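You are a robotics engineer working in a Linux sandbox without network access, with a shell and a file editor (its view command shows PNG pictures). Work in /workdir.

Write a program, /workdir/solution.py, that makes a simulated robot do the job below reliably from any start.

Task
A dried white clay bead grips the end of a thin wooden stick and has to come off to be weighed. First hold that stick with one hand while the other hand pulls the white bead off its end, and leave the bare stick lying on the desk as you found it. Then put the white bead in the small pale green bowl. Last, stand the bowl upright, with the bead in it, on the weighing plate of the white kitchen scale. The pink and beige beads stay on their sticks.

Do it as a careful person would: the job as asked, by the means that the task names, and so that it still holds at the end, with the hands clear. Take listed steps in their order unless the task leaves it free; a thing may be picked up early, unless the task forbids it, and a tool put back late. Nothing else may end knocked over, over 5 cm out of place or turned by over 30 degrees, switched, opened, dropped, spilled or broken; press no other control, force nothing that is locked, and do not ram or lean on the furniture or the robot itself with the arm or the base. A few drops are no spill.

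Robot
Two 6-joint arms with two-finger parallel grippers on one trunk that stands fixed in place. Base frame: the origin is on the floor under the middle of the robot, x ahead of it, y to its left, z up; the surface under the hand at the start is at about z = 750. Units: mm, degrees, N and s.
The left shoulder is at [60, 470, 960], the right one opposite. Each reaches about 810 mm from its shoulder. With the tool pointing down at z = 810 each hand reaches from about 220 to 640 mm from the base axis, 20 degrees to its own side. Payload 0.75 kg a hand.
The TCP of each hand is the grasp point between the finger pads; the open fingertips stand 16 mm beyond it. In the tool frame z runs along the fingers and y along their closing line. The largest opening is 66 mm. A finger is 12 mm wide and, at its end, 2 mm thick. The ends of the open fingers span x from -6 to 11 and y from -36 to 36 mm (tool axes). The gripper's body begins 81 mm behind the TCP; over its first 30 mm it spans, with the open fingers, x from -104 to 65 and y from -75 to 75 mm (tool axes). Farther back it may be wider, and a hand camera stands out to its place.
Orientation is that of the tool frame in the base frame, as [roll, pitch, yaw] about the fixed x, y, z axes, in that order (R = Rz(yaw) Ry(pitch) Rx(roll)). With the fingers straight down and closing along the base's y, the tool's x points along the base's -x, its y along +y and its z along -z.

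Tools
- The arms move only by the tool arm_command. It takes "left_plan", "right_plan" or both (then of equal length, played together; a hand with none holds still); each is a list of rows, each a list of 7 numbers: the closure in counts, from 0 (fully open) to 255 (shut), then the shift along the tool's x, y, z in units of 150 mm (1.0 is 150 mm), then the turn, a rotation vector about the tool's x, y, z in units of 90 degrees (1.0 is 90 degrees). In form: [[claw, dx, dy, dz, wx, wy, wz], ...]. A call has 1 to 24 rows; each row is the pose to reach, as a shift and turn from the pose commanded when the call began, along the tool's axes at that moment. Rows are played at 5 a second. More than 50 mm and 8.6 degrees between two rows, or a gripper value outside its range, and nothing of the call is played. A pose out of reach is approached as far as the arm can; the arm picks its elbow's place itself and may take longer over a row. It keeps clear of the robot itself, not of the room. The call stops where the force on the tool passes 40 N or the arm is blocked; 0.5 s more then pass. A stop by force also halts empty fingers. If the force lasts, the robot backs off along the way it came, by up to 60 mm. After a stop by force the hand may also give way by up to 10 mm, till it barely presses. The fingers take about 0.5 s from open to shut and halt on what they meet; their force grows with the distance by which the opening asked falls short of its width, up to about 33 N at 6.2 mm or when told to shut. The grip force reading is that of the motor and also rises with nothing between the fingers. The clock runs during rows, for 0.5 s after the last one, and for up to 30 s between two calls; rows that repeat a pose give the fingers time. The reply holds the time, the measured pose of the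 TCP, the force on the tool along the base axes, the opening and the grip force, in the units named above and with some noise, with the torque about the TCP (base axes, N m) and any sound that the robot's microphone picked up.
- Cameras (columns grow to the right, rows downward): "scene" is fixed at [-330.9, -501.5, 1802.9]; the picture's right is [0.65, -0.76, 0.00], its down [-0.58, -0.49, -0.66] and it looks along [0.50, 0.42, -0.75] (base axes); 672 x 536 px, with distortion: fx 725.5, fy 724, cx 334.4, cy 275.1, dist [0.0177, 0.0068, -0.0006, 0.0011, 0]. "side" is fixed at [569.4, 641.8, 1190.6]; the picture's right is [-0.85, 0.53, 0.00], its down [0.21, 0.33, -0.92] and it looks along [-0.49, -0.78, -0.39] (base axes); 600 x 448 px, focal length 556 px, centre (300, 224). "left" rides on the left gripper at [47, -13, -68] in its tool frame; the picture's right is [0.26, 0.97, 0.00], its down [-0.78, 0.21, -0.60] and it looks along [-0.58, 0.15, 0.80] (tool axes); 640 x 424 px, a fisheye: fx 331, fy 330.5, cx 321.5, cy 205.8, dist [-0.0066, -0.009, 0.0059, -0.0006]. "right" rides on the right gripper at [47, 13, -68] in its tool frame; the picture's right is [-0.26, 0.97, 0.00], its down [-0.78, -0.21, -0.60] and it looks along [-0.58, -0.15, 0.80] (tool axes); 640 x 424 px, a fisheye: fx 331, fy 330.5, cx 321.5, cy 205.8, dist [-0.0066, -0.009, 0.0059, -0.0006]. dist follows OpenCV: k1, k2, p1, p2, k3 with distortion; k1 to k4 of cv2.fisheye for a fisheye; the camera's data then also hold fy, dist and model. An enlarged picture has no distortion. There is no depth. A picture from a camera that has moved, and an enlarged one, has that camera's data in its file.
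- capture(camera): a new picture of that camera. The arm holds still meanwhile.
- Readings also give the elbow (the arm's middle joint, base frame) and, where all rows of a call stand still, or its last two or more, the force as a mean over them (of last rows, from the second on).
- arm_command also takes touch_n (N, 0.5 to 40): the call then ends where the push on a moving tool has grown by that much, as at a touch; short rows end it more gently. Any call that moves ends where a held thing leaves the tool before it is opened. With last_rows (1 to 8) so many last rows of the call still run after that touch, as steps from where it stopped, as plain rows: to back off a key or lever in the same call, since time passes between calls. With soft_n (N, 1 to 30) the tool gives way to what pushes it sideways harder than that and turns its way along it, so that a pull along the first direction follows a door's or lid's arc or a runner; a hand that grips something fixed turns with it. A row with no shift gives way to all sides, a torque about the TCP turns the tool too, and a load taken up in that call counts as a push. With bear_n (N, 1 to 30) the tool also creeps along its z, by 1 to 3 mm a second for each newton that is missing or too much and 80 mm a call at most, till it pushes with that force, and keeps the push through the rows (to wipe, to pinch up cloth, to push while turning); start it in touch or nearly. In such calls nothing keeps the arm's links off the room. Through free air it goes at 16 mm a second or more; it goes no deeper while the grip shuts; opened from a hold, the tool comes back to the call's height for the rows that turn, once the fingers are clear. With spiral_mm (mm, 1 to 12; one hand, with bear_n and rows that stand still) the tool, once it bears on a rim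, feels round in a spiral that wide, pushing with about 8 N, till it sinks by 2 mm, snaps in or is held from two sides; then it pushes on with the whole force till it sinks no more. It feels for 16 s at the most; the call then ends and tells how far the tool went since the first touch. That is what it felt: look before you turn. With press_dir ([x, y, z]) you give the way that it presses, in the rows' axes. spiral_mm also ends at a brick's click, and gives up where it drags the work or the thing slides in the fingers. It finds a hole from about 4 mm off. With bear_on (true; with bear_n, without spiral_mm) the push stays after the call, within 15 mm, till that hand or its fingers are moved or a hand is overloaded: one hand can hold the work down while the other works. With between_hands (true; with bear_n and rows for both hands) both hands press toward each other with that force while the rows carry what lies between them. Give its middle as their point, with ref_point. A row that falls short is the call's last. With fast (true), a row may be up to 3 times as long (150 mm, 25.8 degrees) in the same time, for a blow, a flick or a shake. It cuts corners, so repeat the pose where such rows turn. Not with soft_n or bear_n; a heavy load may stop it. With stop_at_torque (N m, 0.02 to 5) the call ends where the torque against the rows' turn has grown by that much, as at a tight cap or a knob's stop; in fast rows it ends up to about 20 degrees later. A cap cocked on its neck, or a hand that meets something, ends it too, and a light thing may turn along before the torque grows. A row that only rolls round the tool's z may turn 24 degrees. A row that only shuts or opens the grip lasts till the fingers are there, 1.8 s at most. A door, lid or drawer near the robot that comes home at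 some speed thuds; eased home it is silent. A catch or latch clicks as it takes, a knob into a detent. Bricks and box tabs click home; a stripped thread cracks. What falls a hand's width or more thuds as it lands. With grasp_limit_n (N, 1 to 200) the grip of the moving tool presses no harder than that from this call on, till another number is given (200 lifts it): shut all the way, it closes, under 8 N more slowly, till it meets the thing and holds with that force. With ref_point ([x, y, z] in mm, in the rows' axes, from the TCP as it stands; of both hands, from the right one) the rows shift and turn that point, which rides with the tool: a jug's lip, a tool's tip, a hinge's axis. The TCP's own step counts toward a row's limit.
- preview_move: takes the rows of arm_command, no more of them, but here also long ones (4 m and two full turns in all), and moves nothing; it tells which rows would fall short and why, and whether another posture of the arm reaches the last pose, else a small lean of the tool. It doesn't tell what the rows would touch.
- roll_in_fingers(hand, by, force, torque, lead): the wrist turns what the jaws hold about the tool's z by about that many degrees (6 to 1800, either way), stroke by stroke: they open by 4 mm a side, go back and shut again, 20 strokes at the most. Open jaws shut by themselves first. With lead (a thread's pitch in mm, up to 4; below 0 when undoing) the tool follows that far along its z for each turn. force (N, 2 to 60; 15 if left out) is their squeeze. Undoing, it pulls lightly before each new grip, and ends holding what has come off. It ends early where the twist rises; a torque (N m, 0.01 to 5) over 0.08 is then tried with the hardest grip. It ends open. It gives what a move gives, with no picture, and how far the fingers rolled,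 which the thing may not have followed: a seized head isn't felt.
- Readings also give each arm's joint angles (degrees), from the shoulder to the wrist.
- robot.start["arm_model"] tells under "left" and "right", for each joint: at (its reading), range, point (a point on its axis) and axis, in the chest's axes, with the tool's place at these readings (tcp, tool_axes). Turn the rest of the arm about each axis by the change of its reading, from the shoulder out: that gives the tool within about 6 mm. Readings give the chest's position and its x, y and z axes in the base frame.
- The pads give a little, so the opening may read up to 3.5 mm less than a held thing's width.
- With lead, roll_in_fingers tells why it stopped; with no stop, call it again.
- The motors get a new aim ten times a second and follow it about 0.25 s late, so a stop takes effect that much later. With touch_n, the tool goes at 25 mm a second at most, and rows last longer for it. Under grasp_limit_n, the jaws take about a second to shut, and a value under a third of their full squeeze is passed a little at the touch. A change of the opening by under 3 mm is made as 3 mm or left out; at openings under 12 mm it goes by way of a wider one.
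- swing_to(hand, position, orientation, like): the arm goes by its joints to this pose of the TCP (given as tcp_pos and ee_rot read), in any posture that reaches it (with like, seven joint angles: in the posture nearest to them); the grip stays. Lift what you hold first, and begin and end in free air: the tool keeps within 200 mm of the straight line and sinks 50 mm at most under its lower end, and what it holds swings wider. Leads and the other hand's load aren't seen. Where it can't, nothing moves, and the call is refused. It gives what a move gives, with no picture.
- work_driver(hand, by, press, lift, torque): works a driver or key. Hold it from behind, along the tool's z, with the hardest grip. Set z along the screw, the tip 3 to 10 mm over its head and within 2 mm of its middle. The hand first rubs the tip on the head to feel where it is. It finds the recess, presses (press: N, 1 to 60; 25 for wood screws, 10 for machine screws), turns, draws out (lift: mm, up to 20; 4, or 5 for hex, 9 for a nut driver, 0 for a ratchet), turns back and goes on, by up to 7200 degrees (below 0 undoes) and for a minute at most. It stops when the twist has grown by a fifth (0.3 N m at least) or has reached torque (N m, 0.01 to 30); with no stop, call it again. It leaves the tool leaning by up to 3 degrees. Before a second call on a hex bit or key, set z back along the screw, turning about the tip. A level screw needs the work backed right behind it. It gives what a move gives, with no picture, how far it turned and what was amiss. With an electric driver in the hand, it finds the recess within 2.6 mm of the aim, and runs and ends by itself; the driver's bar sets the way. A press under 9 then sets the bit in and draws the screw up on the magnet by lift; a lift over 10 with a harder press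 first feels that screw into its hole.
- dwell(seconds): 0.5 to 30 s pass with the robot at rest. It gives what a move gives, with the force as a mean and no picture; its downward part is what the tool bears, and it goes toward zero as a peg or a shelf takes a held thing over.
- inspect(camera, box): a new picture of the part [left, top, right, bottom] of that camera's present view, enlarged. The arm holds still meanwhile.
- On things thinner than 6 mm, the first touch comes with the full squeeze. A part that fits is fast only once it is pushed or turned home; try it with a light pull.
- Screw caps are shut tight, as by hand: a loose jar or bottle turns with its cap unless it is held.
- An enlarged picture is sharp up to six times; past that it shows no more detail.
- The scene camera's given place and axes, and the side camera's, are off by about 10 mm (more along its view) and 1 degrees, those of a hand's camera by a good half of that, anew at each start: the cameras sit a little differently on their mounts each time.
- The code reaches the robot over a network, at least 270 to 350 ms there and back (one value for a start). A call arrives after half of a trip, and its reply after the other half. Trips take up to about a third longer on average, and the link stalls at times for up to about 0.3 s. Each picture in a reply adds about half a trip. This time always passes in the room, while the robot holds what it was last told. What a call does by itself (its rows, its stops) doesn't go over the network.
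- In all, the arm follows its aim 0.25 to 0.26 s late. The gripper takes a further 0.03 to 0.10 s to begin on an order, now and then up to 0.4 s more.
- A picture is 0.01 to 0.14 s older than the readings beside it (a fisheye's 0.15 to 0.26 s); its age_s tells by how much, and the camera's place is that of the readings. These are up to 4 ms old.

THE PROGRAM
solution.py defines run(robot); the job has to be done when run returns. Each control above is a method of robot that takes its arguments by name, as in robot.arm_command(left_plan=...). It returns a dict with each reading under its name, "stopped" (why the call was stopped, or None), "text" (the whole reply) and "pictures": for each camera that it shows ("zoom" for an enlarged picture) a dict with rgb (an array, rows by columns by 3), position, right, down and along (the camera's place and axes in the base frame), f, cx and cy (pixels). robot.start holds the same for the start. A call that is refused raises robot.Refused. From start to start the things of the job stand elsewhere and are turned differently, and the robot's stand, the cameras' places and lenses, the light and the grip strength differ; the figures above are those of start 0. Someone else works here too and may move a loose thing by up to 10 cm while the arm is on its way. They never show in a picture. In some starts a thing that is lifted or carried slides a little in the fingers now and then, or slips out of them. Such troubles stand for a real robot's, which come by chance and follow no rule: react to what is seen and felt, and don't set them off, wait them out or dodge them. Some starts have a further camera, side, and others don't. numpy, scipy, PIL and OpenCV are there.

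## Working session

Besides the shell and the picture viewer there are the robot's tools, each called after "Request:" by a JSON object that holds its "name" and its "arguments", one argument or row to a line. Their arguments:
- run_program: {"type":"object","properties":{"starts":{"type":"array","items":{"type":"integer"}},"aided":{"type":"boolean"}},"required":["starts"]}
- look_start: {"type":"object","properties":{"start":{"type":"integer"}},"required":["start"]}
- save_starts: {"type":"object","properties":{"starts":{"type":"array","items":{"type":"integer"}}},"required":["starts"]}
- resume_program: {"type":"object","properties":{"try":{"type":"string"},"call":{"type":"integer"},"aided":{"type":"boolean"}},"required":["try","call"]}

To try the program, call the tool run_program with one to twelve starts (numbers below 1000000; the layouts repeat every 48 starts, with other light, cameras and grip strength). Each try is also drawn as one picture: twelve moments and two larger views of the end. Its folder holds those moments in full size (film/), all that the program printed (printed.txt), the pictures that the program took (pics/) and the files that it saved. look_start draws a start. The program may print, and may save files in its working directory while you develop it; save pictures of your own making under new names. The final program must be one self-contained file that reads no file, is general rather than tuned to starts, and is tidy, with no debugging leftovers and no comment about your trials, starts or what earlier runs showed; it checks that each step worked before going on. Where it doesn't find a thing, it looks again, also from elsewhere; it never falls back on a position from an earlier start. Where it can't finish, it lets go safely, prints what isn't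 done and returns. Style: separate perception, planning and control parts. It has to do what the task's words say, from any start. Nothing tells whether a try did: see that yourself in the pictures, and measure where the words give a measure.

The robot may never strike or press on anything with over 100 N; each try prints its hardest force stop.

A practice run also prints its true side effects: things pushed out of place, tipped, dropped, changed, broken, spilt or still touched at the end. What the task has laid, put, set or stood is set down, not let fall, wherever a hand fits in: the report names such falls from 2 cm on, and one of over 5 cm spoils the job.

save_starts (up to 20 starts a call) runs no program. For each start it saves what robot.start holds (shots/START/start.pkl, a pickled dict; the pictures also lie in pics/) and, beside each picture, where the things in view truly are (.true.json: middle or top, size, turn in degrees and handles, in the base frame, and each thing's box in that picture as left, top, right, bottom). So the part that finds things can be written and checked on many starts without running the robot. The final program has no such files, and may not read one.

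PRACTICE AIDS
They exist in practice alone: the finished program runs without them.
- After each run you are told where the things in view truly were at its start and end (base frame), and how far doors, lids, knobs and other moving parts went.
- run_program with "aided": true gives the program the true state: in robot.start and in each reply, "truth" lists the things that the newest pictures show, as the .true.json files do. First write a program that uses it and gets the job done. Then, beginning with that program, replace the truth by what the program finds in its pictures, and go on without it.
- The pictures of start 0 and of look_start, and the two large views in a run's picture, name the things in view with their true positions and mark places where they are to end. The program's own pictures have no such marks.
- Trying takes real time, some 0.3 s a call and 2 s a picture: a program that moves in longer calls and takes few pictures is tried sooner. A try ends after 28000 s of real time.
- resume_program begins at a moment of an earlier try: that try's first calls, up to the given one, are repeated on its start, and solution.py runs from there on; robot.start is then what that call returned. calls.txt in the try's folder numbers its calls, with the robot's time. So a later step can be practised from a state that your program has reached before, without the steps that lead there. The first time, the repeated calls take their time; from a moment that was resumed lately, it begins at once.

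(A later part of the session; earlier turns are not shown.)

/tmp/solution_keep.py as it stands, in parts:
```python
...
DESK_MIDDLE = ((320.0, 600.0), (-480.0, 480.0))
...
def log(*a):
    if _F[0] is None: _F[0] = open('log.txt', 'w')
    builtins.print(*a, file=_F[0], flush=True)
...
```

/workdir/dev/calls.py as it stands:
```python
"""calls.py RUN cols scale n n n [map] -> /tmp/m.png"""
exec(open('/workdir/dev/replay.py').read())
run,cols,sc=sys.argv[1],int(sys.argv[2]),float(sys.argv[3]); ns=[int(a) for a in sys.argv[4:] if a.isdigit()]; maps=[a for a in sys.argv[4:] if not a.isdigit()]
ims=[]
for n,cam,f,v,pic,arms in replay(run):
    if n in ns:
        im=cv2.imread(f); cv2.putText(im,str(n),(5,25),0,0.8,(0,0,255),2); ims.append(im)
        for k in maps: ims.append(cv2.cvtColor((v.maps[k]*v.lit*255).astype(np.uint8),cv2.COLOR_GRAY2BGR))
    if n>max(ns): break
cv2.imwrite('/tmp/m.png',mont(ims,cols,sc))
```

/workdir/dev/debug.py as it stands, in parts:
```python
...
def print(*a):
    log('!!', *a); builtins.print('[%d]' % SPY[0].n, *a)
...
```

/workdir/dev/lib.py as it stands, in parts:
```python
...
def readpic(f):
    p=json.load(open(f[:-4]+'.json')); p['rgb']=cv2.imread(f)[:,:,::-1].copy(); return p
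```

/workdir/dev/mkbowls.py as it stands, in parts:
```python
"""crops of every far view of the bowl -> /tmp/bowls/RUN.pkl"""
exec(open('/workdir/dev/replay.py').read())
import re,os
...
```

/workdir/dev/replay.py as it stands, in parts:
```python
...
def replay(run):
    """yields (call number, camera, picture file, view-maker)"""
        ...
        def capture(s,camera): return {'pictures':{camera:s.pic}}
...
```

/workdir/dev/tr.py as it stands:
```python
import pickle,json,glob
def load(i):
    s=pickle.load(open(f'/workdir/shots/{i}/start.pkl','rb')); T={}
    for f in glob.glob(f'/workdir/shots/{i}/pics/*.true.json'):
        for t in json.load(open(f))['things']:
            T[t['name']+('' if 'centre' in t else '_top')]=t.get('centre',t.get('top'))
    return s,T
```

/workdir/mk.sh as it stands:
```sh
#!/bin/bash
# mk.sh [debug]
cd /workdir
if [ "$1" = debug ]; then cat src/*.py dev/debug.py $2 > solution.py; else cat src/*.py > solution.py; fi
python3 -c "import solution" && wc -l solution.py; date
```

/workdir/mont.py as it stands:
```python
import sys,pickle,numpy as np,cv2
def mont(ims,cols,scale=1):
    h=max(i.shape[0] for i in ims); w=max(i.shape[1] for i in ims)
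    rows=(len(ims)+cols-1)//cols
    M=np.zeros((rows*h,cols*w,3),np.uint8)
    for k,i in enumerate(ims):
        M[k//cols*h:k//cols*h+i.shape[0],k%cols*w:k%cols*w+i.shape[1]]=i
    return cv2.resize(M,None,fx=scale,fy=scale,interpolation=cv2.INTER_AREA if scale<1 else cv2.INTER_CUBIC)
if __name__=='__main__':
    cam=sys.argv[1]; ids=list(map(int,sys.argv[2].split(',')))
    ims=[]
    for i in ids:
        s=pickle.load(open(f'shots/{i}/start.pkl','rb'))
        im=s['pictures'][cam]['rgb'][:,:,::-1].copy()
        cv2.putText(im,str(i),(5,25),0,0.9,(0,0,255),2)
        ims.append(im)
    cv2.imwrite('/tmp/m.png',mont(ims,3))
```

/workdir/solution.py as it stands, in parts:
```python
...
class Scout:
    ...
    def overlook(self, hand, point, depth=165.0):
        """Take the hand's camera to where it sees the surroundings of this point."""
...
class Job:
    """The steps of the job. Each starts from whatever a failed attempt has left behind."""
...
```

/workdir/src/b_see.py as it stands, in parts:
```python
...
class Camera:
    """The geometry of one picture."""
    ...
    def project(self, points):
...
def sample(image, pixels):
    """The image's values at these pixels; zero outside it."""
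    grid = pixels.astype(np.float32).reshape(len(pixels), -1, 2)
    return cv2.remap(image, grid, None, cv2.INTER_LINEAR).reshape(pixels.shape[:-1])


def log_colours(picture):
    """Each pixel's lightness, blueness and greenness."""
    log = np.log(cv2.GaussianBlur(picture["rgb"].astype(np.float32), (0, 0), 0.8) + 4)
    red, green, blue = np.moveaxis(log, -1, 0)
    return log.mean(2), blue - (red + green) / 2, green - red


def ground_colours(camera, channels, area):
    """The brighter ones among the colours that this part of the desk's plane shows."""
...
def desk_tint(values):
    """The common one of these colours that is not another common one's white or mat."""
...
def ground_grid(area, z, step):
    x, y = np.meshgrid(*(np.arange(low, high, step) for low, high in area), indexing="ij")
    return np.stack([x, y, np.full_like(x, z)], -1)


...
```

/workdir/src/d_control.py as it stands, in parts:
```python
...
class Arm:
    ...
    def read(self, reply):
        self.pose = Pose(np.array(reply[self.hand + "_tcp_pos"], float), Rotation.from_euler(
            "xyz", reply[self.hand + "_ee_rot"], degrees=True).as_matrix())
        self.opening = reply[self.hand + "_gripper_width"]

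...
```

View /tmp/m.png

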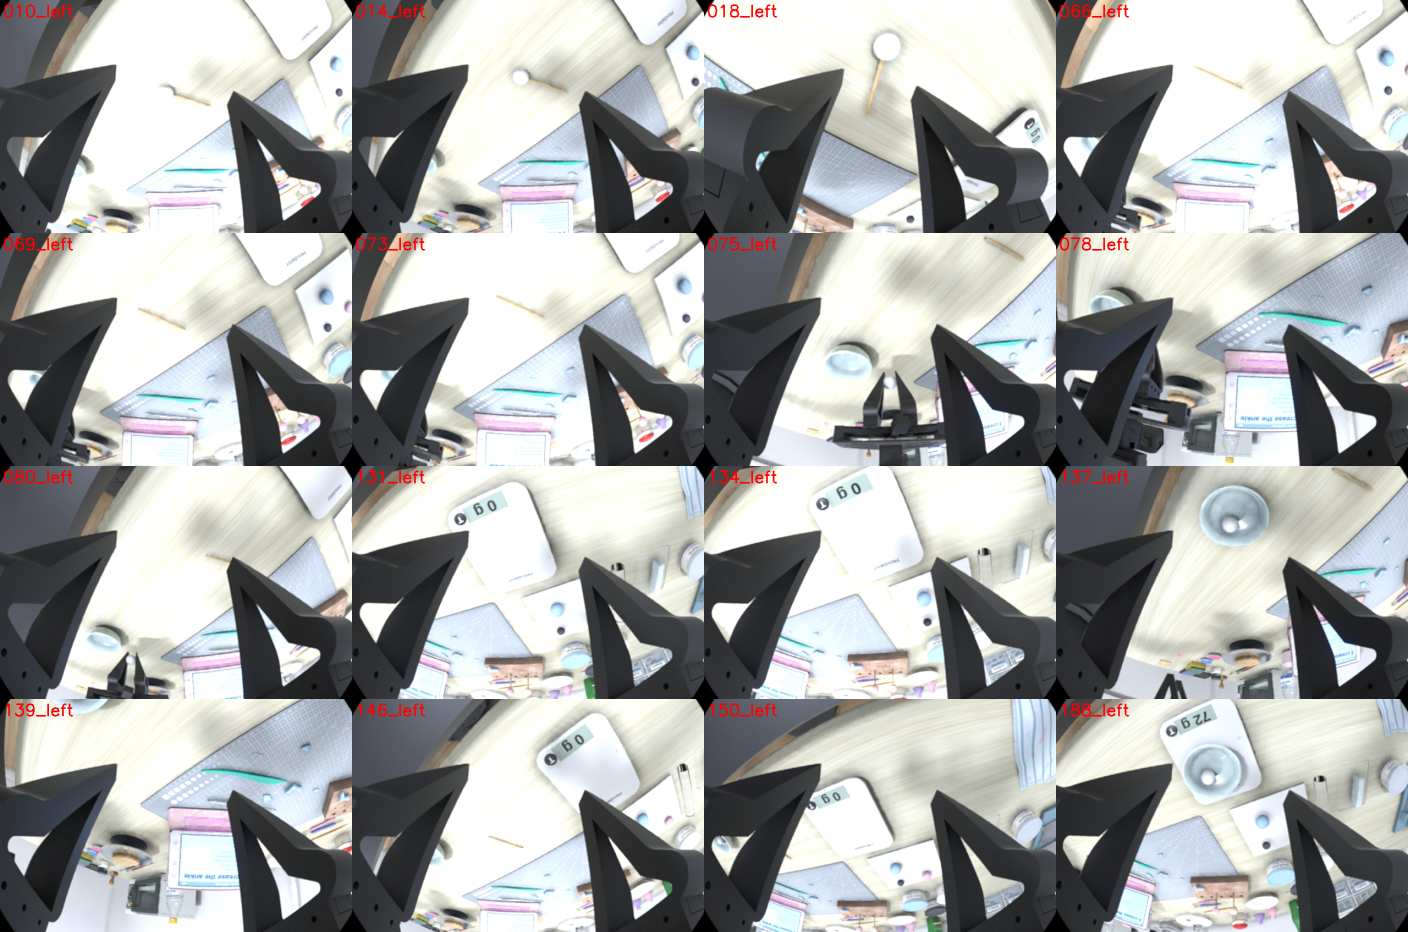

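```bash
cd /workdir && cat dev/lib.py && cat > dev/burnt.py <<'E'
"""burnt.py 'glob of dirs' : part of the desk's plane that is burnt out in the start pictures"""
exec(open('/workdir/dev/lib.py').read())
import os
rows=[]
for d in sorted(glob.glob(sys.argv[1])):
    r=[]
    for cam in ('left','right','scene'):
        f=glob.glob(d+'/pics/000_%s.png'%cam)
        if not f: continue
        pic=readpic(f[0]); c=Camera(pic)
        px=c.project(ground_grid(((230,450),(-480,480)),750,5.0))
        m=pic['rgb'].min(2).astype(np.float32)
        v=sample(m,px); v=v[v>110]
        r.append(((v>238).mean(),np.median(v)) if len(v)>50 else (0,0))
    if r: rows.append((max(x[0] for x in r[:2]),d,r))
rows.sort(reverse=True)
print(len(rows))
for m,d,r in rows[:int(sys.argv[2])]: print(d,' '.join('%.2f/%3d'%x for x in r))
E
python3 dev/burnt.py 'runs/02[12]*' 6; python3 dev/burnt.py 'shots/*' 8; ls shots | wc -l
```

```text
import sys,glob,pickle,json,time
sys.path[:0]=['/workdir','/workdir/dev']
for _f in sorted(glob.glob('/workdir/src/*.py')): exec(compile(open(_f).read(),_f,'exec'))
from mont import mont
from tr import load
np.set_printoptions(precision=1,suppress=True,linewidth=170)
def toolpose(r,h): return Pose(np.array(r[h+'_tcp_pos'],float),Rotation.from_euler('xyz',r[h+'_ee_rot'],degrees=True).as_matrix())
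def dots(im,uv,col=(0,0,255),r=1):
    for u,v in np.reshape(uv,(-1,2)): cv2.circle(im,(int(round(u)),int(round(v))),r,col,-1)
def readpic(f):
    p=json.load(open(f[:-4]+'.json')); p['rgb']=cv2.imread(f)[:,:,::-1].copy(); return p
24
runs/022_start52837 0.84/254 0.15/221 0.04/206
runs/021_start101 0.26/223 0.00/166 0.00/175
runs/022_start33629 0.26/220 0.00/184 0.01/192
runs/021_start107 0.00/167 0.00/159 0.00/169
runs/022_start24024 0.00/175 0.00/191 0.00/180
runs/021_start105 0.00/159 0.00/191 0.01/178
48
shots/39 0.00/156 0.11/220 0.01/194
shots/24 0.04/199 0.03/216 0.02/201
shots/4 0.00/164 0.02/183 0.00/174
shots/40 0.02/189 0.00/173 0.00/183
shots/31 0.01/196 0.00/180 0.04/193
shots/35 0.01/184 0.00/183 0.00/171
shots/32 0.00/154 0.01/188 0.14/200
shots/34 0.00/166 0.00/143 0.00/158
48
```

Request:
{"name": "save_starts", "arguments": {
  "starts": [200,201,202,203,204,205,206,207,208,209,210,211,212,213,214,215,216,217,218,219]
}}

```text
shots/200: start.pkl, pics/000_scene.true.json, pics/000_right.true.json, pics/000_left.true.json, pics/000_side.true.json
shots/201: start.pkl, pics/000_scene.true.json, pics/000_right.true.json, pics/000_left.true.json, pics/000_side.true.json
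shots/202: start.pkl, pics/000_scene.true.json, pics/000_right.true.json, pics/000_left.true.json, pics/000_side.true.json
shots/203: start.pkl, pics/000_scene.true.json, pics/000_right.true.json, pics/000_left.true.json, pics/000_side.true.json
shots/204: start.pkl, pics/000_scene.true.json, pics/000_right.true.json, pics/000_left.true.json, pics/000_side.true.json
shots/205: start.pkl, pics/000_scene.true.json, pics/000_right.true.json, pics/000_left.true.json, pics/000_side.true.json
shots/206: start.pkl, pics/000_scene.true.json, pics/000_right.true.json, pics/000_left.true.json, pics/000_side.true.json
shots/207: start.pkl, pics/000_scene.true.json, pics/000_right.true.json, pics/000_left.true.json, pics/000_side.true.json
shots/208: start.pkl, pics/000_scene.true.json, pics/000_right.true.json, pics/000_left.true.json, pics/000_side.true.json
shots/209: start.pkl, pics/000_scene.true.json, pics/000_right.true.json, pics/000_left.true.json, pics/000_side.true.json
shots/210: start.pkl, pics/000_scene.true.json, pics/000_right.true.json, pics/000_left.true.json, pics/000_side.true.json
shots/211: start.pkl, pics/000_scene.true.json, pics/000_right.true.json, pics/000_left.true.json, pics/000_side.true.json
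shots/212: start.pkl, pics/000_scene.true.json, pics/000_right.true.json, pics/000_left.true.json, pics/000_side.true.json
shots/213: start.pkl, pics/000_scene.true.json, pics/000_right.true.json, pics/000_left.true.json, pics/000_side.true.json
shots/214: start.pkl, pics/000_scene.true.json, pics/000_right.true.json, pics/000_left.true.json, pics/000_side.true.json
shots/215: start.pkl, pics/000_scene.true.json, pics/000_right.true.json, pics/000_left.true.json, pics/000_side.true.json
shots/216: start.pkl, pics/000_scene.true.json, pics/000_right.true.json, pics/000_left.true.json, pics/000_side.true.json
shots/217: start.pkl, pics/000_scene.true.json, pics/000_right.true.json, pics/000_left.true.json, pics/000_side.true.json
shots/218: start.pkl, pics/000_scene.true.json, pics/000_right.true.json, pics/000_left.true.json, pics/000_side.true.json
shots/219: start.pkl, pics/000_scene.true.json, pics/000_right.true.json, pics/000_left.true.json, pics/000_side.true.json
```

Request:
{"name": "save_starts", "arguments": {
  "starts": [220,221,222,223,224,225,226,227,228,229,230,231,232,233,234,235,236,237,238,239]
}}

```text
shots/220: start.pkl, pics/000_scene.true.json, pics/000_right.true.json, pics/000_left.true.json, pics/000_side.true.json
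shots/221: start.pkl, pics/000_scene.true.json, pics/000_right.true.json, pics/000_left.true.json, pics/000_side.true.json
shots/222: start.pkl, pics/000_scene.true.json, pics/000_right.true.json, pics/000_left.true.json, pics/000_side.true.json
shots/223: start.pkl, pics/000_scene.true.json, pics/000_right.true.json, pics/000_left.true.json, pics/000_side.true.json
shots/224: start.pkl, pics/000_scene.true.json, pics/000_right.true.json, pics/000_left.true.json, pics/000_side.true.json
shots/225: start.pkl, pics/000_scene.true.json, pics/000_right.true.json, pics/000_left.true.json, pics/000_side.true.json
shots/226: start.pkl, pics/000_scene.true.json, pics/000_right.true.json, pics/000_left.true.json, pics/000_side.true.json
shots/227: start.pkl, pics/000_scene.true.json, pics/000_right.true.json, pics/000_left.true.json, pics/000_side.true.json
shots/228: start.pkl, pics/000_scene.true.json, pics/000_right.true.json, pics/000_left.true.json, pics/000_side.true.json
shots/229: start.pkl, pics/000_scene.true.json, pics/000_right.true.json, pics/000_left.true.json, pics/000_side.true.json
shots/230: start.pkl, pics/000_scene.true.json, pics/000_right.true.json, pics/000_left.true.json, pics/000_side.true.json
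shots/231: start.pkl, pics/000_scene.true.json, pics/000_right.true.json, pics/000_left.true.json, pics/000_side.true.json
shots/232: start.pkl, pics/000_scene.true.json, pics/000_right.true.json, pics/000_left.true.json, pics/000_side.true.json
shots/233: start.pkl, pics/000_scene.true.json, pics/000_right.true.json, pics/000_left.true.json, pics/000_side.true.json
shots/234: start.pkl, pics/000_scene.true.json, pics/000_right.true.json, pics/000_left.true.json, pics/000_side.true.json
shots/235: start.pkl, pics/000_scene.true.json, pics/000_right.true.json, pics/000_left.true.json, pics/000_side.true.json
shots/236: start.pkl, pics/000_scene.true.json, pics/000_right.true.json, pics/000_left.true.json, pics/000_side.true.json
shots/237: start.pkl, pics/000_scene.true.json, pics/000_right.true.json, pics/000_left.true.json, pics/000_side.true.json
shots/238: start.pkl, pics/000_scene.true.json, pics/000_right.true.json, pics/000_left.true.json, pics/000_side.true.json
shots/239: start.pkl, pics/000_scene.true.json, pics/000_right.true.json, pics/000_left.true.json, pics/000_side.true.json
```

Request:
{"name": "save_starts", "arguments": {
  "starts": [240,241,242,243,244,245,246,247,248,249,250,251,252,253,254,255,256,257,258,259]
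}}

```text
shots/240: start.pkl, pics/000_scene.true.json, pics/000_right.true.json, pics/000_left.true.json, pics/000_side.true.json
shots/241: start.pkl, pics/000_scene.true.json, pics/000_right.true.json, pics/000_left.true.json, pics/000_side.true.json
shots/242: start.pkl, pics/000_scene.true.json, pics/000_right.true.json, pics/000_left.true.json, pics/000_side.true.json
shots/243: start.pkl, pics/000_scene.true.json, pics/000_right.true.json, pics/000_left.true.json, pics/000_side.true.json
shots/244: start.pkl, pics/000_scene.true.json, pics/000_right.true.json, pics/000_left.true.json, pics/000_side.true.json
shots/245: start.pkl, pics/000_scene.true.json, pics/000_right.true.json, pics/000_left.true.json, pics/000_side.true.json
shots/246: start.pkl, pics/000_scene.true.json, pics/000_right.true.json, pics/000_left.true.json, pics/000_side.true.json
shots/247: start.pkl, pics/000_scene.true.json, pics/000_right.true.json, pics/000_left.true.json, pics/000_side.true.json
shots/248: start.pkl, pics/000_scene.true.json, pics/000_right.true.json, pics/000_left.true.json, pics/000_side.true.json
shots/249: start.pkl, pics/000_scene.true.json, pics/000_right.true.json, pics/000_left.true.json, pics/000_side.true.json
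shots/250: start.pkl, pics/000_scene.true.json, pics/000_right.true.json, pics/000_left.true.json, pics/000_side.true.json
shots/251: start.pkl, pics/000_scene.true.json, pics/000_right.true.json, pics/000_left.true.json, pics/000_side.true.json
shots/252: start.pkl, pics/000_scene.true.json, pics/000_right.true.json, pics/000_left.true.json, pics/000_side.true.json
shots/253: start.pkl, pics/000_scene.true.json, pics/000_right.true.json, pics/000_left.true.json, pics/000_side.true.json
shots/254: start.pkl, pics/000_scene.true.json, pics/000_right.true.json, pics/000_left.true.json, pics/000_side.true.json
shots/255: start.pkl, pics/000_scene.true.json, pics/000_right.true.json, pics/000_left.true.json, pics/000_side.true.json
shots/256: start.pkl, pics/000_scene.true.json, pics/000_right.true.json, pics/000_left.true.json, pics/000_side.true.json
shots/257: start.pkl, pics/000_scene.true.json, pics/000_right.true.json, pics/000_left.true.json, pics/000_side.true.json
shots/258: start.pkl, pics/000_scene.true.json, pics/000_right.true.json, pics/000_left.true.json, pics/000_side.true.json
shots/259: start.pkl, pics/000_scene.true.json, pics/000_right.true.json, pics/000_left.true.json, pics/000_side.true.json
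```

Request:
{"name": "save_starts", "arguments": {
  "starts": [260,261,262,263,264,265,266,267,268,269,270,271,272,273,274,275,276,277,278,279]
}}

```text
shots/260: start.pkl, pics/000_scene.true.json, pics/000_right.true.json, pics/000_left.true.json, pics/000_side.true.json
shots/261: start.pkl, pics/000_scene.true.json, pics/000_right.true.json, pics/000_left.true.json, pics/000_side.true.json
shots/262: start.pkl, pics/000_scene.true.json, pics/000_right.true.json, pics/000_left.true.json, pics/000_side.true.json
shots/263: start.pkl, pics/000_scene.true.json, pics/000_right.true.json, pics/000_left.true.json, pics/000_side.true.json
shots/264: start.pkl, pics/000_scene.true.json, pics/000_right.true.json, pics/000_left.true.json, pics/000_side.true.json
shots/265: start.pkl, pics/000_scene.true.json, pics/000_right.true.json, pics/000_left.true.json, pics/000_side.true.json
shots/266: start.pkl, pics/000_scene.true.json, pics/000_right.true.json, pics/000_left.true.json, pics/000_side.true.json
shots/267: start.pkl, pics/000_scene.true.json, pics/000_right.true.json, pics/000_left.true.json, pics/000_side.true.json
shots/268: start.pkl, pics/000_scene.true.json, pics/000_right.true.json, pics/000_left.true.json, pics/000_side.true.json
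shots/269: start.pkl, pics/000_scene.true.json, pics/000_right.true.json, pics/000_left.true.json, pics/000_side.true.json
shots/270: start.pkl, pics/000_scene.true.json, pics/000_right.true.json, pics/000_left.true.json, pics/000_side.true.json
shots/271: start.pkl, pics/000_scene.true.json, pics/000_right.true.json, pics/000_left.true.json, pics/000_side.true.json
shots/272: start.pkl, pics/000_scene.true.json, pics/000_right.true.json, pics/000_left.true.json, pics/000_side.true.json
shots/273: start.pkl, pics/000_scene.true.json, pics/000_right.true.json, pics/000_left.true.json, pics/000_side.true.json
shots/274: start.pkl, pics/000_scene.true.json, pics/000_right.true.json, pics/000_left.true.json, pics/000_side.true.json
shots/275: start.pkl, pics/000_scene.true.json, pics/000_right.true.json, pics/000_left.true.json, pics/000_side.true.json
shots/276: start.pkl, pics/000_scene.true.json, pics/000_right.true.json, pics/000_left.true.json, pics/000_side.true.json
shots/277: start.pkl, pics/000_scene.true.json, pics/000_right.true.json, pics/000_left.true.json, pics/000_side.true.json
shots/278: start.pkl, pics/000_scene.true.json, pics/000_right.true.json, pics/000_left.true.json, pics/000_side.true.json
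shots/279: start.pkl, pics/000_scene.true.json, pics/000_right.true.json, pics/000_left.true.json, pics/000_side.true.json
```

Request:
{"name": "save_starts", "arguments": {
  "starts": [280,281,282,283,284,285,286,287,288,289,290,291,292,293,294,295,296,297,298,299]
}}

```text
shots/280: start.pkl, pics/000_scene.true.json, pics/000_right.true.json, pics/000_left.true.json, pics/000_side.true.json
shots/281: start.pkl, pics/000_scene.true.json, pics/000_right.true.json, pics/000_left.true.json, pics/000_side.true.json
shots/282: start.pkl, pics/000_scene.true.json, pics/000_right.true.json, pics/000_left.true.json, pics/000_side.true.json
shots/283: start.pkl, pics/000_scene.true.json, pics/000_right.true.json, pics/000_left.true.json, pics/000_side.true.json
shots/284: start.pkl, pics/000_scene.true.json, pics/000_right.true.json, pics/000_left.true.json, pics/000_side.true.json
shots/285: start.pkl, pics/000_scene.true.json, pics/000_right.true.json, pics/000_left.true.json, pics/000_side.true.json
shots/286: start.pkl, pics/000_scene.true.json, pics/000_right.true.json, pics/000_left.true.json, pics/000_side.true.json
shots/287: start.pkl, pics/000_scene.true.json, pics/000_right.true.json, pics/000_left.true.json, pics/000_side.true.json
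shots/288: start.pkl, pics/000_scene.true.json, pics/000_right.true.json, pics/000_left.true.json, pics/000_side.true.json
shots/289: start.pkl, pics/000_scene.true.json, pics/000_right.true.json, pics/000_left.true.json, pics/000_side.true.json
shots/290: start.pkl, pics/000_scene.true.json, pics/000_right.true.json, pics/000_left.true.json, pics/000_side.true.json
shots/291: start.pkl, pics/000_scene.true.json, pics/000_right.true.json, pics/000_left.true.json, pics/000_side.true.json
shots/292: start.pkl, pics/000_scene.true.json, pics/000_right.true.json, pics/000_left.true.json, pics/000_side.true.json
shots/293: start.pkl, pics/000_scene.true.json, pics/000_right.true.json, pics/000_left.true.json, pics/000_side.true.json
shots/294: start.pkl, pics/000_scene.true.json, pics/000_right.true.json, pics/000_left.true.json, pics/000_side.true.json
shots/295: start.pkl, pics/000_scene.true.json, pics/000_right.true.json, pics/000_left.true.json, pics/000_side.true.json
shots/296: start.pkl, pics/000_scene.true.json, pics/000_right.true.json, pics/000_left.true.json, pics/000_side.true.json
shots/297: start.pkl, pics/000_scene.true.json, pics/000_right.true.json, pics/000_left.true.json, pics/000_side.true.json
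shots/298: start.pkl, pics/000_scene.true.json, pics/000_right.true.json, pics/000_left.true.json, pics/000_side.true.json
shots/299: start.pkl, pics/000_scene.true.json, pics/000_right.true.json, pics/000_left.true.json, pics/000_side.true.json
```

```bash
cd /workdir && cp solution.py /workdir/dev/solution_v2_24of24.py && cp -r src dev/src_v2 && python3 dev/burnt.py 'shots/2??' 12; python3 dev/burnt.py 'shots/2??' 200 | awk 'NR>1{split($2,a,"/");} END{}' ; python3 dev/burnt.py 'shots/2??' 200 | tail -3
```

```text
100
shots/296 0.00/173 0.87/253 0.00/180
shots/267 0.16/204 0.00/193 0.01/192
shots/248 0.00/128 0.13/221 0.02/164
shots/289 0.00/151 0.11/214 0.00/155
shots/277 0.06/195 0.00/176 0.11/209
shots/227 0.00/181 0.05/192 0.00/180
shots/228 0.04/200 0.00/181 0.00/153
shots/254 0.03/207 0.00/201 0.00/196
shots/298 0.03/192 0.00/165 0.00/182
shots/273 0.00/180 0.01/208 0.00/178
shots/293 0.01/190 0.00/169 0.00/192
shots/270 0.01/196 0.00/142 0.00/162
shots/202 0.00/168 0.00/144 0.00/197
shots/201 0.00/147 0.00/139 0.00/159
shots/200 0.00/136 0.00/128 0.00/153
```

```bash
cd /workdir && ls dev/src_v2 dev/solution_v2_24of24.py && ./mk.sh debug
```

```text
dev/solution_v2_24of24.py

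dev/src_v2:
a_head.py
b_see.py
c_plan.py
d_control.py
e_scout.py
f_job.py
1473 solution.py
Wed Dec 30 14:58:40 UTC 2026
```

Request:
{"name": "run_program", "arguments": {
  "starts": [296,267,248,52837]
}}

```text
start 296: the program ran to its end; ended at 305 s after 222 calls; force stops 0; side effects: none; picture: runs/028_start296/film.png
truly, at the start (base frame, mm): white bead stick middle [333.0, 86.0, 756.0], turned -90.0 degrees; white clay bead middle [296.0, 71.0, 760.0], turned -90.0 degrees; bead bowl top [327.0, -205.0, 757.0], turned 73.0 degrees; bead bowl middle [327.0, -205.0, 767.0], turned 73.0 degrees; kitchen scale pan top [328.0, 300.0, 768.0], turned -90.0 degrees; kitchen scale middle [310.0, 300.0, 759.0], turned -90.0 degrees; kitchen scale tare button middle [247.0, 261.0, 769.0], slid to -0.0 (shut 0.0, open 2.0); blue clay ball middle [465.0, 335.0, 769.0]; pointed clay offcut middle [485.0, 71.0, 755.0]; tablet next key middle [557.0, -268.0, 852.0], slid to -0.0 (shut 0.0, open 1.0); tablet back key middle [545.0, -256.0, 827.0], slid to -0.0 (shut 0.0, open 1.0); black clay ball middle [538.0, 325.0, 765.0]; white work tile middle [495.0, 360.0, 753.0], turned -88.0 degrees; lamp head middle [652.0, -90.0, 1115.0], turned to 15.0 degrees (shut 0.0, open 30.0); tablet power key middle [527.0, -237.0, 787.0], slid to -0.0 (shut 0.0, open 1.0); clay trimming middle [455.0, 6.0, 754.0], turned -90.0 degrees
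truly, at the end (base frame, mm): white bead stick middle [333.0, 86.0, 756.0], turned -90.0 degrees; white clay bead middle [296.0, 71.0, 760.0], turned -90.0 degrees; bead bowl top [327.0, -205.0, 757.0], turned 73.0 degrees; bead bowl middle [327.0, -205.0, 767.0], turned 73.0 degrees; kitchen scale pan top [328.0, 300.0, 768.0], turned -90.0 degrees; kitchen scale middle [310.0, 300.0, 759.0], turned -90.0 degrees; kitchen scale tare button middle [247.0, 261.0, 769.0], slid to -0.0 (shut 0.0, open 2.0); blue clay ball middle [465.0, 335.0, 769.0]; large display base middle [500.0, -410.0, 802.0], turned -90.0 degrees; turntable plate middle [500.0, -410.0, 791.0], turned to -0.0 degrees (shut 0.0, open 360.0); white work tile middle [495.0, 360.0, 753.0], turned -88.0 degrees; tablet next key middle [557.0, -268.0, 852.0], slid to -0.0 (shut 0.0, open 1.0); modelling turntable middle [500.0, -410.0, 766.0], turned -90.0 degrees; tablet back key middle [545.0, -256.0, 827.0], slid to -0.0 (shut 0.0, open 1.0); tablet power key middle [527.0, -237.0, 787.0], slid to -0.0 (shut 0.0, open 1.0); pink clay ball middle [530.0, 395.0, 768.0]
truly, parts that move: kitchen scale tare button slides from 0 (shut) to 2 (open) mm: -0 at the start, -0 to -0 on the way, -0 at the end; tablet next key slides from 0 (shut) to 1 (open) mm: -0 at the start, -0 to -0 on the way, -0 at the end; tablet back key slides from 0 (shut) to 1 (open) mm: -0 at the start, -0 to -0 on the way, -0 at the end; lamp head turns from 0 (shut) to 30 (open) degrees: 15 at the start, 15 to 15 on the way, 15 at the end; tablet power key slides from 0 (shut) to 1 (open) mm: -0 at the start, -0 to -0 on the way, -0 at the end; turntable plate turns from 0 (shut) to 360 (open) degrees: -0 at the start, -0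 to -0 on the way, -0 at the end; tablet holder turns from 0 (shut) to -45 (open) degrees: 0.1 at the start, 0.1 to 0.1 on the way, 0.1 at the end
[23] While trying to pull the white bead off its stick: the bowl is not to be seen.
[45] While trying to pull the white bead off its stick: the bowl is not to be seen.
[67] While trying to pull the white bead off its stick: the bowl is not to be seen.
[89] While trying to pull the white bead off its stick: the bowl is not to be seen.
[111] While trying to pull the white bead off its stick: the bowl is not to be seen.
[133] While trying to pull the white bead off its stick: the bowl is not to be seen.
[155] While trying to pull the white bead off its stick: the bowl is not to be seen.
[177] While trying to pull the white bead off its stick: the bowl is not to be seen.
[199] While trying to pull the white bead off its stick: the bowl is not to be seen.
[221] While trying to pull the white bead off its stick: the bowl is not to be seen.
[222] Not done: pull the white bead off its stick.
[222] Not done: lay the bare stick where it was.
[222] Not done: put the bead in the bowl.
[222] Not done: stand the bowl on the scale.

start 267: the program ran to its end; ended at 164 s after 100 calls; force stops 0; side effects: none; picture: runs/028_start267/film.png
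truly, at the start (base frame, mm): white bead stick middle [383.0, 86.0, 756.0], turned -90.0 degrees; white clay bead middle [346.0, 71.0, 760.0], turned -90.0 degrees; bead bowl top [311.0, -70.0, 757.0], turned -35.0 degrees; bead bowl middle [311.0, -70.0, 767.0], turned -35.0 degrees; kitchen scale pan top [378.0, 300.0, 768.0], turned -90.0 degrees; kitchen scale middle [360.0, 300.0, 759.0], turned -90.0 degrees; kitchen scale tare button middle [297.0, 261.0, 769.0], slid to -0.0 (shut 0.0, open 2.0); blue clay ball middle [515.0, 335.0, 769.0]; green modelling tool middle [533.0, -28.0, 756.0], turned 37.0 degrees; pointed clay offcut middle [535.0, 71.0, 755.0]; white work tile middle [545.0, 360.0, 753.0], turned -88.0 degrees; steel detail rod middle [594.0, -70.0, 756.0], turned 36.0 degrees; black clay ball middle [588.0, 325.0, 765.0]; pink clay ball middle [580.0, 395.0, 768.0]; big clay offcut middle [602.0, -27.0, 755.0]; creased clay boot middle [603.0, 22.0, 758.0]
truly, at the end (base frame, mm): white bead stick middle [382.0, 88.0, 752.0], turned -69.0 degrees; white clay bead middle [379.0, 312.0, 785.0], turned -168.0 degrees; bead bowl top [369.0, 304.0, 775.0], turned -14.0 degrees; bead bowl middle [369.0, 304.0, 785.0], turned -14.0 degrees; kitchen scale pan top [378.0, 300.0, 768.0], turned -90.0 degrees; kitchen scale tare button middle [297.0, 261.0, 769.0], slid to -0.0 (shut 0.0, open 2.0); kitchen scale middle [360.0, 300.0, 759.0], turned -90.0 degrees; blue clay ball middle [515.0, 335.0, 769.0]; large display base middle [550.0, -410.0, 802.0], turned -90.0 degrees; turntable plate middle [550.0, -410.0, 791.0], turned to -0.0 degrees (shut 0.0, open 360.0); modelling turntable middle [550.0, -410.0, 766.0], turned -90.0 degrees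; white work tile middle [545.0, 360.0, 753.0], turned -88.0 degrees; tablet back key middle [595.0, -256.0, 827.0], slid to -0.0 (shut 0.0, open 1.0); tablet next key middle [607.0, -268.0, 852.0], slid to -0.0 (shut 0.0, open 1.0); tablet power key middle [577.0, -237.0, 787.0], slid to -0.0 (shut 0.0, open 1.0); pink paint pan middle [500.0, -535.0, 756.0], turned -90.0 degrees
truly, parts that move: kitchen scale tare button slides from 0 (shut) to 2 (open) mm: -0 at the start, -0 to -0 on the way, -0 at the end; tablet power key slides from 0 (shut) to 1 (open) mm: -0 at the start, -0 to -0 on the way, -0 at the end; turntable plate turns from 0 (shut) to 360 (open) degrees: -0 at the start, -0 to -0 on the way, -0 at the end; tablet back key slides from 0 (shut) to 1 (open) mm: -0 at the start, -0 to -0 on the way, -0 at the end; tablet next key slides from 0 (shut) to 1 (open) mm: -0 at the start, -0 to -0 on the way, -0 at the end; tablet holder turns from 0 (shut) to -45 (open) degrees: 0.1 at the start, 0.1 to 0.1 on the way, 0.1 at the end

start 248: the program ran to its end; ended at 266 s after 170 calls; force stops 0; side effects: none; picture: runs/028_start248/film.png
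truly, at the start (base frame, mm): white bead stick middle [333.0, 86.0, 756.0], turned -90.0 degrees; white clay bead middle [296.0, 71.0, 760.0], turned -90.0 degrees; bead bowl top [327.0, -205.0, 757.0], turned 73.0 degrees; bead bowl middle [327.0, -205.0, 767.0], turned 73.0 degrees; kitchen scale pan top [328.0, 300.0, 768.0], turned -90.0 degrees; pointed clay offcut middle [485.0, 71.0, 755.0]; kitchen scale middle [310.0, 300.0, 759.0], turned -90.0 degrees; kitchen scale tare button middle [247.0, 261.0, 769.0], slid to -0.0 (shut 0.0, open 2.0); clay trimming middle [455.0, 6.0, 754.0], turned -90.0 degrees; blue clay ball middle [465.0, 335.0, 769.0]; smooth clay boot middle [613.0, 111.0, 783.0]; green modelling tool middle [483.0, -28.0, 756.0], turned 37.0 degrees; creased clay boot middle [553.0, 22.0, 758.0]; black clay ball middle [538.0, 325.0, 765.0]; pink clay bead middle [670.0, 142.0, 837.0], turned -108.0 degrees; white work tile middle [495.0, 360.0, 753.0], turned -88.0 degrees
truly, at the end (base frame, mm): white bead stick middle [333.0, 85.0, 752.0], turned -69.0 degrees; white clay bead middle [320.0, 293.0, 785.0], turned 150.0 degrees; bead bowl top [330.0, 305.0, 775.0], turned 113.0 degrees; bead bowl middle [330.0, 305.0, 785.0], turned 113.0 degrees; kitchen scale pan top [328.0, 300.0, 768.0], turned -90.0 degrees; kitchen scale middle [310.0, 300.0, 759.0], turned -90.0 degrees; kitchen scale tare button middle [247.0, 261.0, 769.0], slid to -0.0 (shut 0.0, open 2.0); blue clay ball middle [465.0, 335.0, 769.0]; large display base middle [500.0, -410.0, 802.0], turned -90.0 degrees; turntable plate middle [500.0, -410.0, 791.0], turned to -0.0 degrees (shut 0.0, open 360.0); white work tile middle [495.0, 360.0, 753.0], turned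 -88.0 degrees; tablet next key middle [557.0, -268.0, 852.0], slid to -0.0 (shut 0.0, open 1.0); tablet back key middle [545.0, -256.0, 827.0], slid to -0.0 (shut 0.0, open 1.0); modelling turntable middle [500.0, -410.0, 766.0], turned -90.0 degrees; pink clay ball middle [530.0, 395.0, 768.0]; clear clay roller middle [495.0, 463.0, 762.0], turned -89.0 degrees
truly, parts that move: kitchen scale tare button slides from 0 (shut) to 2 (open) mm: -0 at the start, -0 to -0 on the way, -0 at the end; lamp head turns from 0 (shut) to 30 (open) degrees: 15 at the start, 15 to 15 on the way, 15 at the end; tablet next key slides from 0 (shut) to 1 (open) mm: -0 at the start, -0 to -0 on the way, -0 at the end; tablet back key slides from 0 (shut) to 1 (open) mm: -0 at the start, -0 to -0 on the way, -0 at the end; turntable plate turns from 0 (shut) to 360 (open) degrees: -0 at the start, -0 to -0 on the way, -0 at the end; tablet power key slides from 0 (shut) to 1 (open) mm: -0 at the start, -0 to -0 on the way, -0 at the end; tablet holder turns from 0 (shut) to -45 (open) degrees: 0.1 at the start, 0.1 to 0.1 on the way, 0.1 at the end
[74] While trying to stand the bowl on the scale: the bowl is not where it was.
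[93] While trying to stand the bowl on the scale: the bowl has slid in the fingers.

start 52837: the program ran to its end; ended at 540 s after 317 calls; force stops 0; side effects: none; picture: runs/028_start52837/film.png
truly, at the start (base frame, mm): white bead stick middle [383.0, 36.0, 756.0], turned -90.0 degrees; white clay bead middle [346.0, 21.0, 760.0], turned -90.0 degrees; bead bowl top [306.0, -261.0, 757.0], turned 14.0 degrees; bead bowl middle [306.0, -261.0, 767.0], turned 14.0 degrees; kitchen scale pan top [378.0, 250.0, 768.0], turned -90.0 degrees; kitchen scale tare button middle [297.0, 211.0, 769.0], slid to -0.0 (shut 0.0, open 2.0); tablet next key middle [607.0, -318.0, 852.0], slid to -0.0 (shut 0.0, open 1.0); tablet back key middle [595.0, -306.0, 827.0], slid to -0.0 (shut 0.0, open 1.0); lamp head middle [702.0, -140.0, 1115.0], turned to 15.0 degrees (shut 0.0, open 30.0); kitchen scale middle [360.0, 250.0, 759.0], turned -90.0 degrees; green modelling tool middle [533.0, -78.0, 756.0], turned 37.0 degrees; clay trimming middle [505.0, -44.0, 754.0], turned -90.0 degrees; white tablet middle [658.0, -244.0, 818.0], turned -136.0 degrees; tablet holder middle [661.0, -247.0, 817.0], turned to 0.1 degrees (shut 0.0, open -45.0); steel detail rod middle [594.0, -120.0, 756.0], turned 36.0 degrees; large display base middle [550.0, -460.0, 802.0], turned -90.0 degrees
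truly, at the end (base frame, mm): white bead stick middle [383.0, 35.0, 752.0], turned -68.0 degrees; white clay bead middle [377.0, 251.0, 785.0], turned 132.0 degrees; bead bowl top [383.0, 244.0, 775.0], turned 61.0 degrees; bead bowl middle [383.0, 244.0, 785.0], turned 61.0 degrees; kitchen scale pan top [378.0, 250.0, 768.0], turned -90.0 degrees; kitchen scale middle [360.0, 250.0, 759.0], turned -90.0 degrees; kitchen scale tare button middle [297.0, 211.0, 769.0], slid to -0.0 (shut 0.0, open 2.0); blue clay ball middle [515.0, 285.0, 769.0]; white work tile middle [545.0, 310.0, 753.0], turned -88.0 degrees; clear clay roller middle [545.0, 413.0, 762.0], turned -89.0 degrees; large display base middle [550.0, -460.0, 802.0], turned -90.0 degrees; tablet back key middle [595.0, -306.0, 827.0], slid to -0.0 (shut 0.0, open 1.0); turntable plate middle [550.0, -460.0, 791.0], turned to -0.0 degrees (shut 0.0, open 360.0); clear rolling paddle middle [515.0, 495.0, 767.0], turned -94.0 degrees; tablet next key middle [607.0, -318.0, 852.0], slid to -0.0 (shut 0.0, open 1.0); tablet power key middle [577.0, -287.0, 787.0], slid to -0.0 (shut 0.0, open 1.0)
truly, parts that move: kitchen scale tare button slides from 0 (shut) to 2 (open) mm: -0 at the start, -0 to -0 on the way, -0 at the end; tablet next key slides from 0 (shut) to 1 (open) mm: -0 at the start, -0 to -0 on the way, -0 at the end; tablet back key slides from 0 (shut) to 1 (open) mm: -0 at the start, -0 to -0 on the way, -0 at the end; lamp head turns from 0 (shut) to 30 (open) degrees: 15 at the start, 15 to 15 on the way, 15 at the end; tablet holder turns from 0 (shut) to -45 (open) degrees: 0.1 at the start, 0.1 to 0.1 on the way, 0.1 at the end; turntable plate turns from 0 (shut) to 360 (open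) degrees: -0 at the start, -0 to -0 on the way, -0 at the end; tablet power key slides from 0 (shut) to 1 (open) mm: -0 at the start, -0 to -0 on the way, -0 at the end
[19] While trying to pull the white bead off its stick: the stick with the white bead went out of sight.
[33] While trying to pull the white bead off its stick: the stick with the white bead went out of sight.
[61] While trying to pull the white bead off its stick: the stick with the white bead went out of sight.
[74] While trying to pull the white bead off its stick: the stick with the white bead went out of sight.
[94] While trying to pull the white bead off its stick: the stick with the white bead went out of sight.
[202] While trying to stand the bowl on the scale: the bowl has slid in the fingers.
[262] While trying to stand the bowl on the scale: the scale is not where it was.
[288] While trying to stand the bowl on the scale: the scale is not to be seen.
```

```bash
cd /workdir && grep -v arm_command runs/028_start296/log.txt | head -14 | cut -c1-170; python3 dev/calls.py runs/028_start296 4 0.5 4 7 9 11 13 15 glaze
```

```text
>> pull_bead
    2 mv t=3 l [310.  335.1 930.3] e [ 0.  -3.3  0.3] F [11.3, -7.7, 1.3] w 66.0 q [-28 -87 114   0  63  -1]
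    2 grip right (66.0,) w 66.0 g 0.0
    3 mv t=6 r [ 290.4 -265.3  949.5] e [-0.7  1.   1.5] F [10.4, 11.1, 0.4] w 66.0 q [ 41 -84 107   0  67   0]
    4 MISS bowl [ 434. -108.  783.] h 0.0 fit 0.02 out 0.00 [0. 0.] [ 434. -108.  783.]
    5 grip right (66.0,) w 66.0 g 0.1
    6 mv t=8 r [ 298.2 -246.6  946.6] e [-0.4 -2.6 -1.4] F [-8.8, -9.1, -3.6] w 66.0 q [ 43 -80 103   0  68   0]
    7 MISS bowl [440. -93. 783.] h 0.0 fit 0.02 out 0.00 [0. 0.] [440. -93. 783.]
    7 grip right (66.0,) w 66.0 g 0.0
    8 mv t=11 r [ 226.7 -353.2  949. ] e [-1.7  2.   1. ] F [9.3, 8.8, 0.1] w 66.0 q [  35 -105  126    1   69    0]
    9 MISS bowl [ 310. -236.  783.] h 0.0 fit 0.00 out 0.00 [0. 0.] [ 310. -236.  783.]
    9 grip right (66.0,) w 66.0 g 0.0
   10 mv t=14 r [ 381.4 -341.8  945.2] e [-0.5  1.2 -2.8] F [-12.4, -4.1, -3.1] w 66.0 q [ 22 -77  99   0  69   0]
   11 MISS bowl [ 320. -287.  783.] h 0.0 fit 0.00 out 0.00 [0. 0.] [ 320. -287.  783.]
```

View /tmp/m.png

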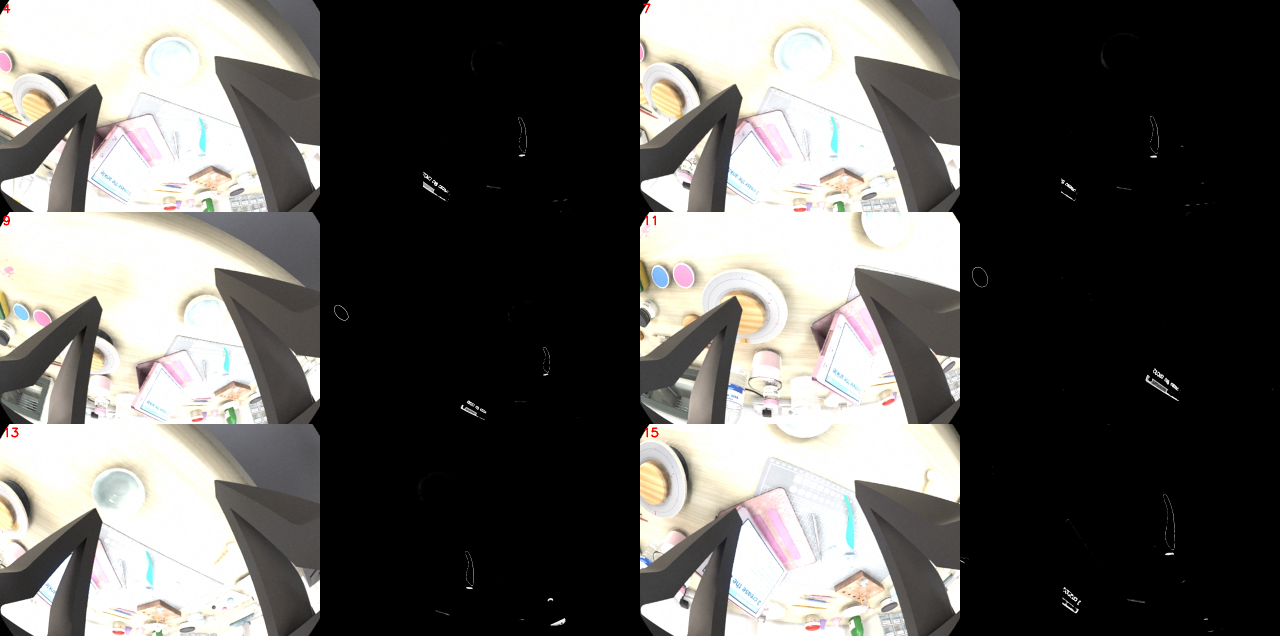

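```bash
cd /workdir && cat > /tmp/t.py <<'E'
exec(open('/workdir/dev/replay.py').read())
for run,hand in (('runs/028_start296','right'),('runs/028_start52837','left'),('runs/028_start248','right')):
    V=[];cols=[];fing=[]
    for n,cam,f,v,pic,arms in replay(run):
        if cam!=hand: continue
        if len(V)>9: break
        c=Camera(pic); px=c.project(ground_grid(((230,400),(-440,-300) if hand=='right' else (-100,40)),750,2.0)).reshape(-1,1,2)
        rgb=cv2.GaussianBlur(pic['rgb'].astype(np.float32),(0,0),0.8)
        x=np.stack([sample(np.ascontiguousarray(rgb[...,k]),px[:32000])[:,0] for k in range(3)],1)
        V.append(x[x.min(1)>100]); cols.append(ground_colours(c,log_colours(pic),DESK_MIDDLE))
        fing.append(int(np.percentile(pic['rgb'].mean(2),10)))
    V=np.vstack(V); print(run,'tint',desk_tint(np.vstack(cols))*100,'p10',fing)
    for lo in (120,150,170,190,205,215,225,235,245,250):
        m=(V[:,2]>=lo)&(V[:,2]<lo+5)
        if m.sum()>15:
            r,g,b=np.median(V[m],0); L=np.log(np.array([r,g,b])+4)
            print('  n',m.sum(),int(r),int(g),int(b),'blue %.3f green %.3f'%(L[2]-(L[0]+L[1])/2,L[1]-L[0]))
E
python3 /tmp/t.py
```

```text
runs/028_start296 tint [0. 0.] p10 [71, 71, 68, 67, 62, 69, 53, 60, 49, 52]
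  n 90 253 245 208 blue -0.179 green -0.033
  n 258 254 253 217 blue -0.150 green -0.005
  n 218 254 254 227 blue -0.112 green -0.000
  n 225 254 254 237 blue -0.067 green 0.000
  n 687 254 254 248 blue -0.023 green 0.000
  n 16834 254 254 254 blue -0.001 green 0.000
runs/028_start52837 tint [-6.  0.] p10 [51, 40, 49, 44, 50, 44, 49, 45, 42, 51]
  n 35 128 129 122 blue -0.054 green 0.005
  n 86 165 164 152 blue -0.078 green -0.005
  n 114 190 188 172 blue -0.090 green -0.011
  n 166 203 204 192 blue -0.061 green 0.004
  n 292 219 220 207 blue -0.056 green 0.002
  n 487 231 231 217 blue -0.059 green 0.002
  n 1228 242 242 227 blue -0.063 green -0.001
  n 3103 252 252 237 blue -0.061 green -0.000
  n 5499 254 254 247 blue -0.028 green 0.000
  n 18377 254 254 254 blue -0.001 green 0.000
runs/028_start248 tint [-8.  2.] p10 [52, 42, 41, 44, 44, 40, 56, 51, 49, 54]
  n 20 124 127 122 blue -0.025 green 0.022
  n 23 197 205 192 blue -0.046 green 0.042
  n 268 220 227 207 blue -0.074 green 0.030
  n 1055 234 239 217 blue -0.082 green 0.019
  n 1456 245 250 227 blue -0.084 green 0.016
  n 3105 253 254 237 blue -0.067 green 0.002
  n 967 254 254 246 blue -0.030 green 0.000
  n 1081 254 254 254 blue -0.002 green 0.000
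```

```bash
cd /workdir && cat src/*.py > solution.py && cat >> solution.py <<'E'


def run(robot):
    job = Job(robot)
    def stat(tag, p):
        a = p["rgb"]; print(tag, a.shape, "mean %.0f" % a.mean(), "clipped %.2f" % (a.max(2) > 250).mean(), "p10 %.0f" % np.percentile(a, 10))
    job.scout.overlook("right", np.array([327., -205, 783]))
    for i in range(3):
        stat("cap", robot.capture(camera="right")["pictures"]["right"])
        robot.dwell(seconds=1.5)
    stat("zoom", robot.inspect(camera="right", box=[250, 40, 440, 190])["pictures"]["zoom"])
    stat("zoom", robot.inspect(camera="right", box=[150, 10, 520, 260])["pictures"]["zoom"])
    for depth in (110, 70, 40):
        job.scout.overlook("right", np.array([327., -205, 783]), depth)
        stat("cap %d" % depth, robot.capture(camera="right")["pictures"]["right"])
    stat("zoom", robot.inspect(camera="right", box=[200, 40, 500, 260])["pictures"]["zoom"])
E
```

```text
(no output)
```

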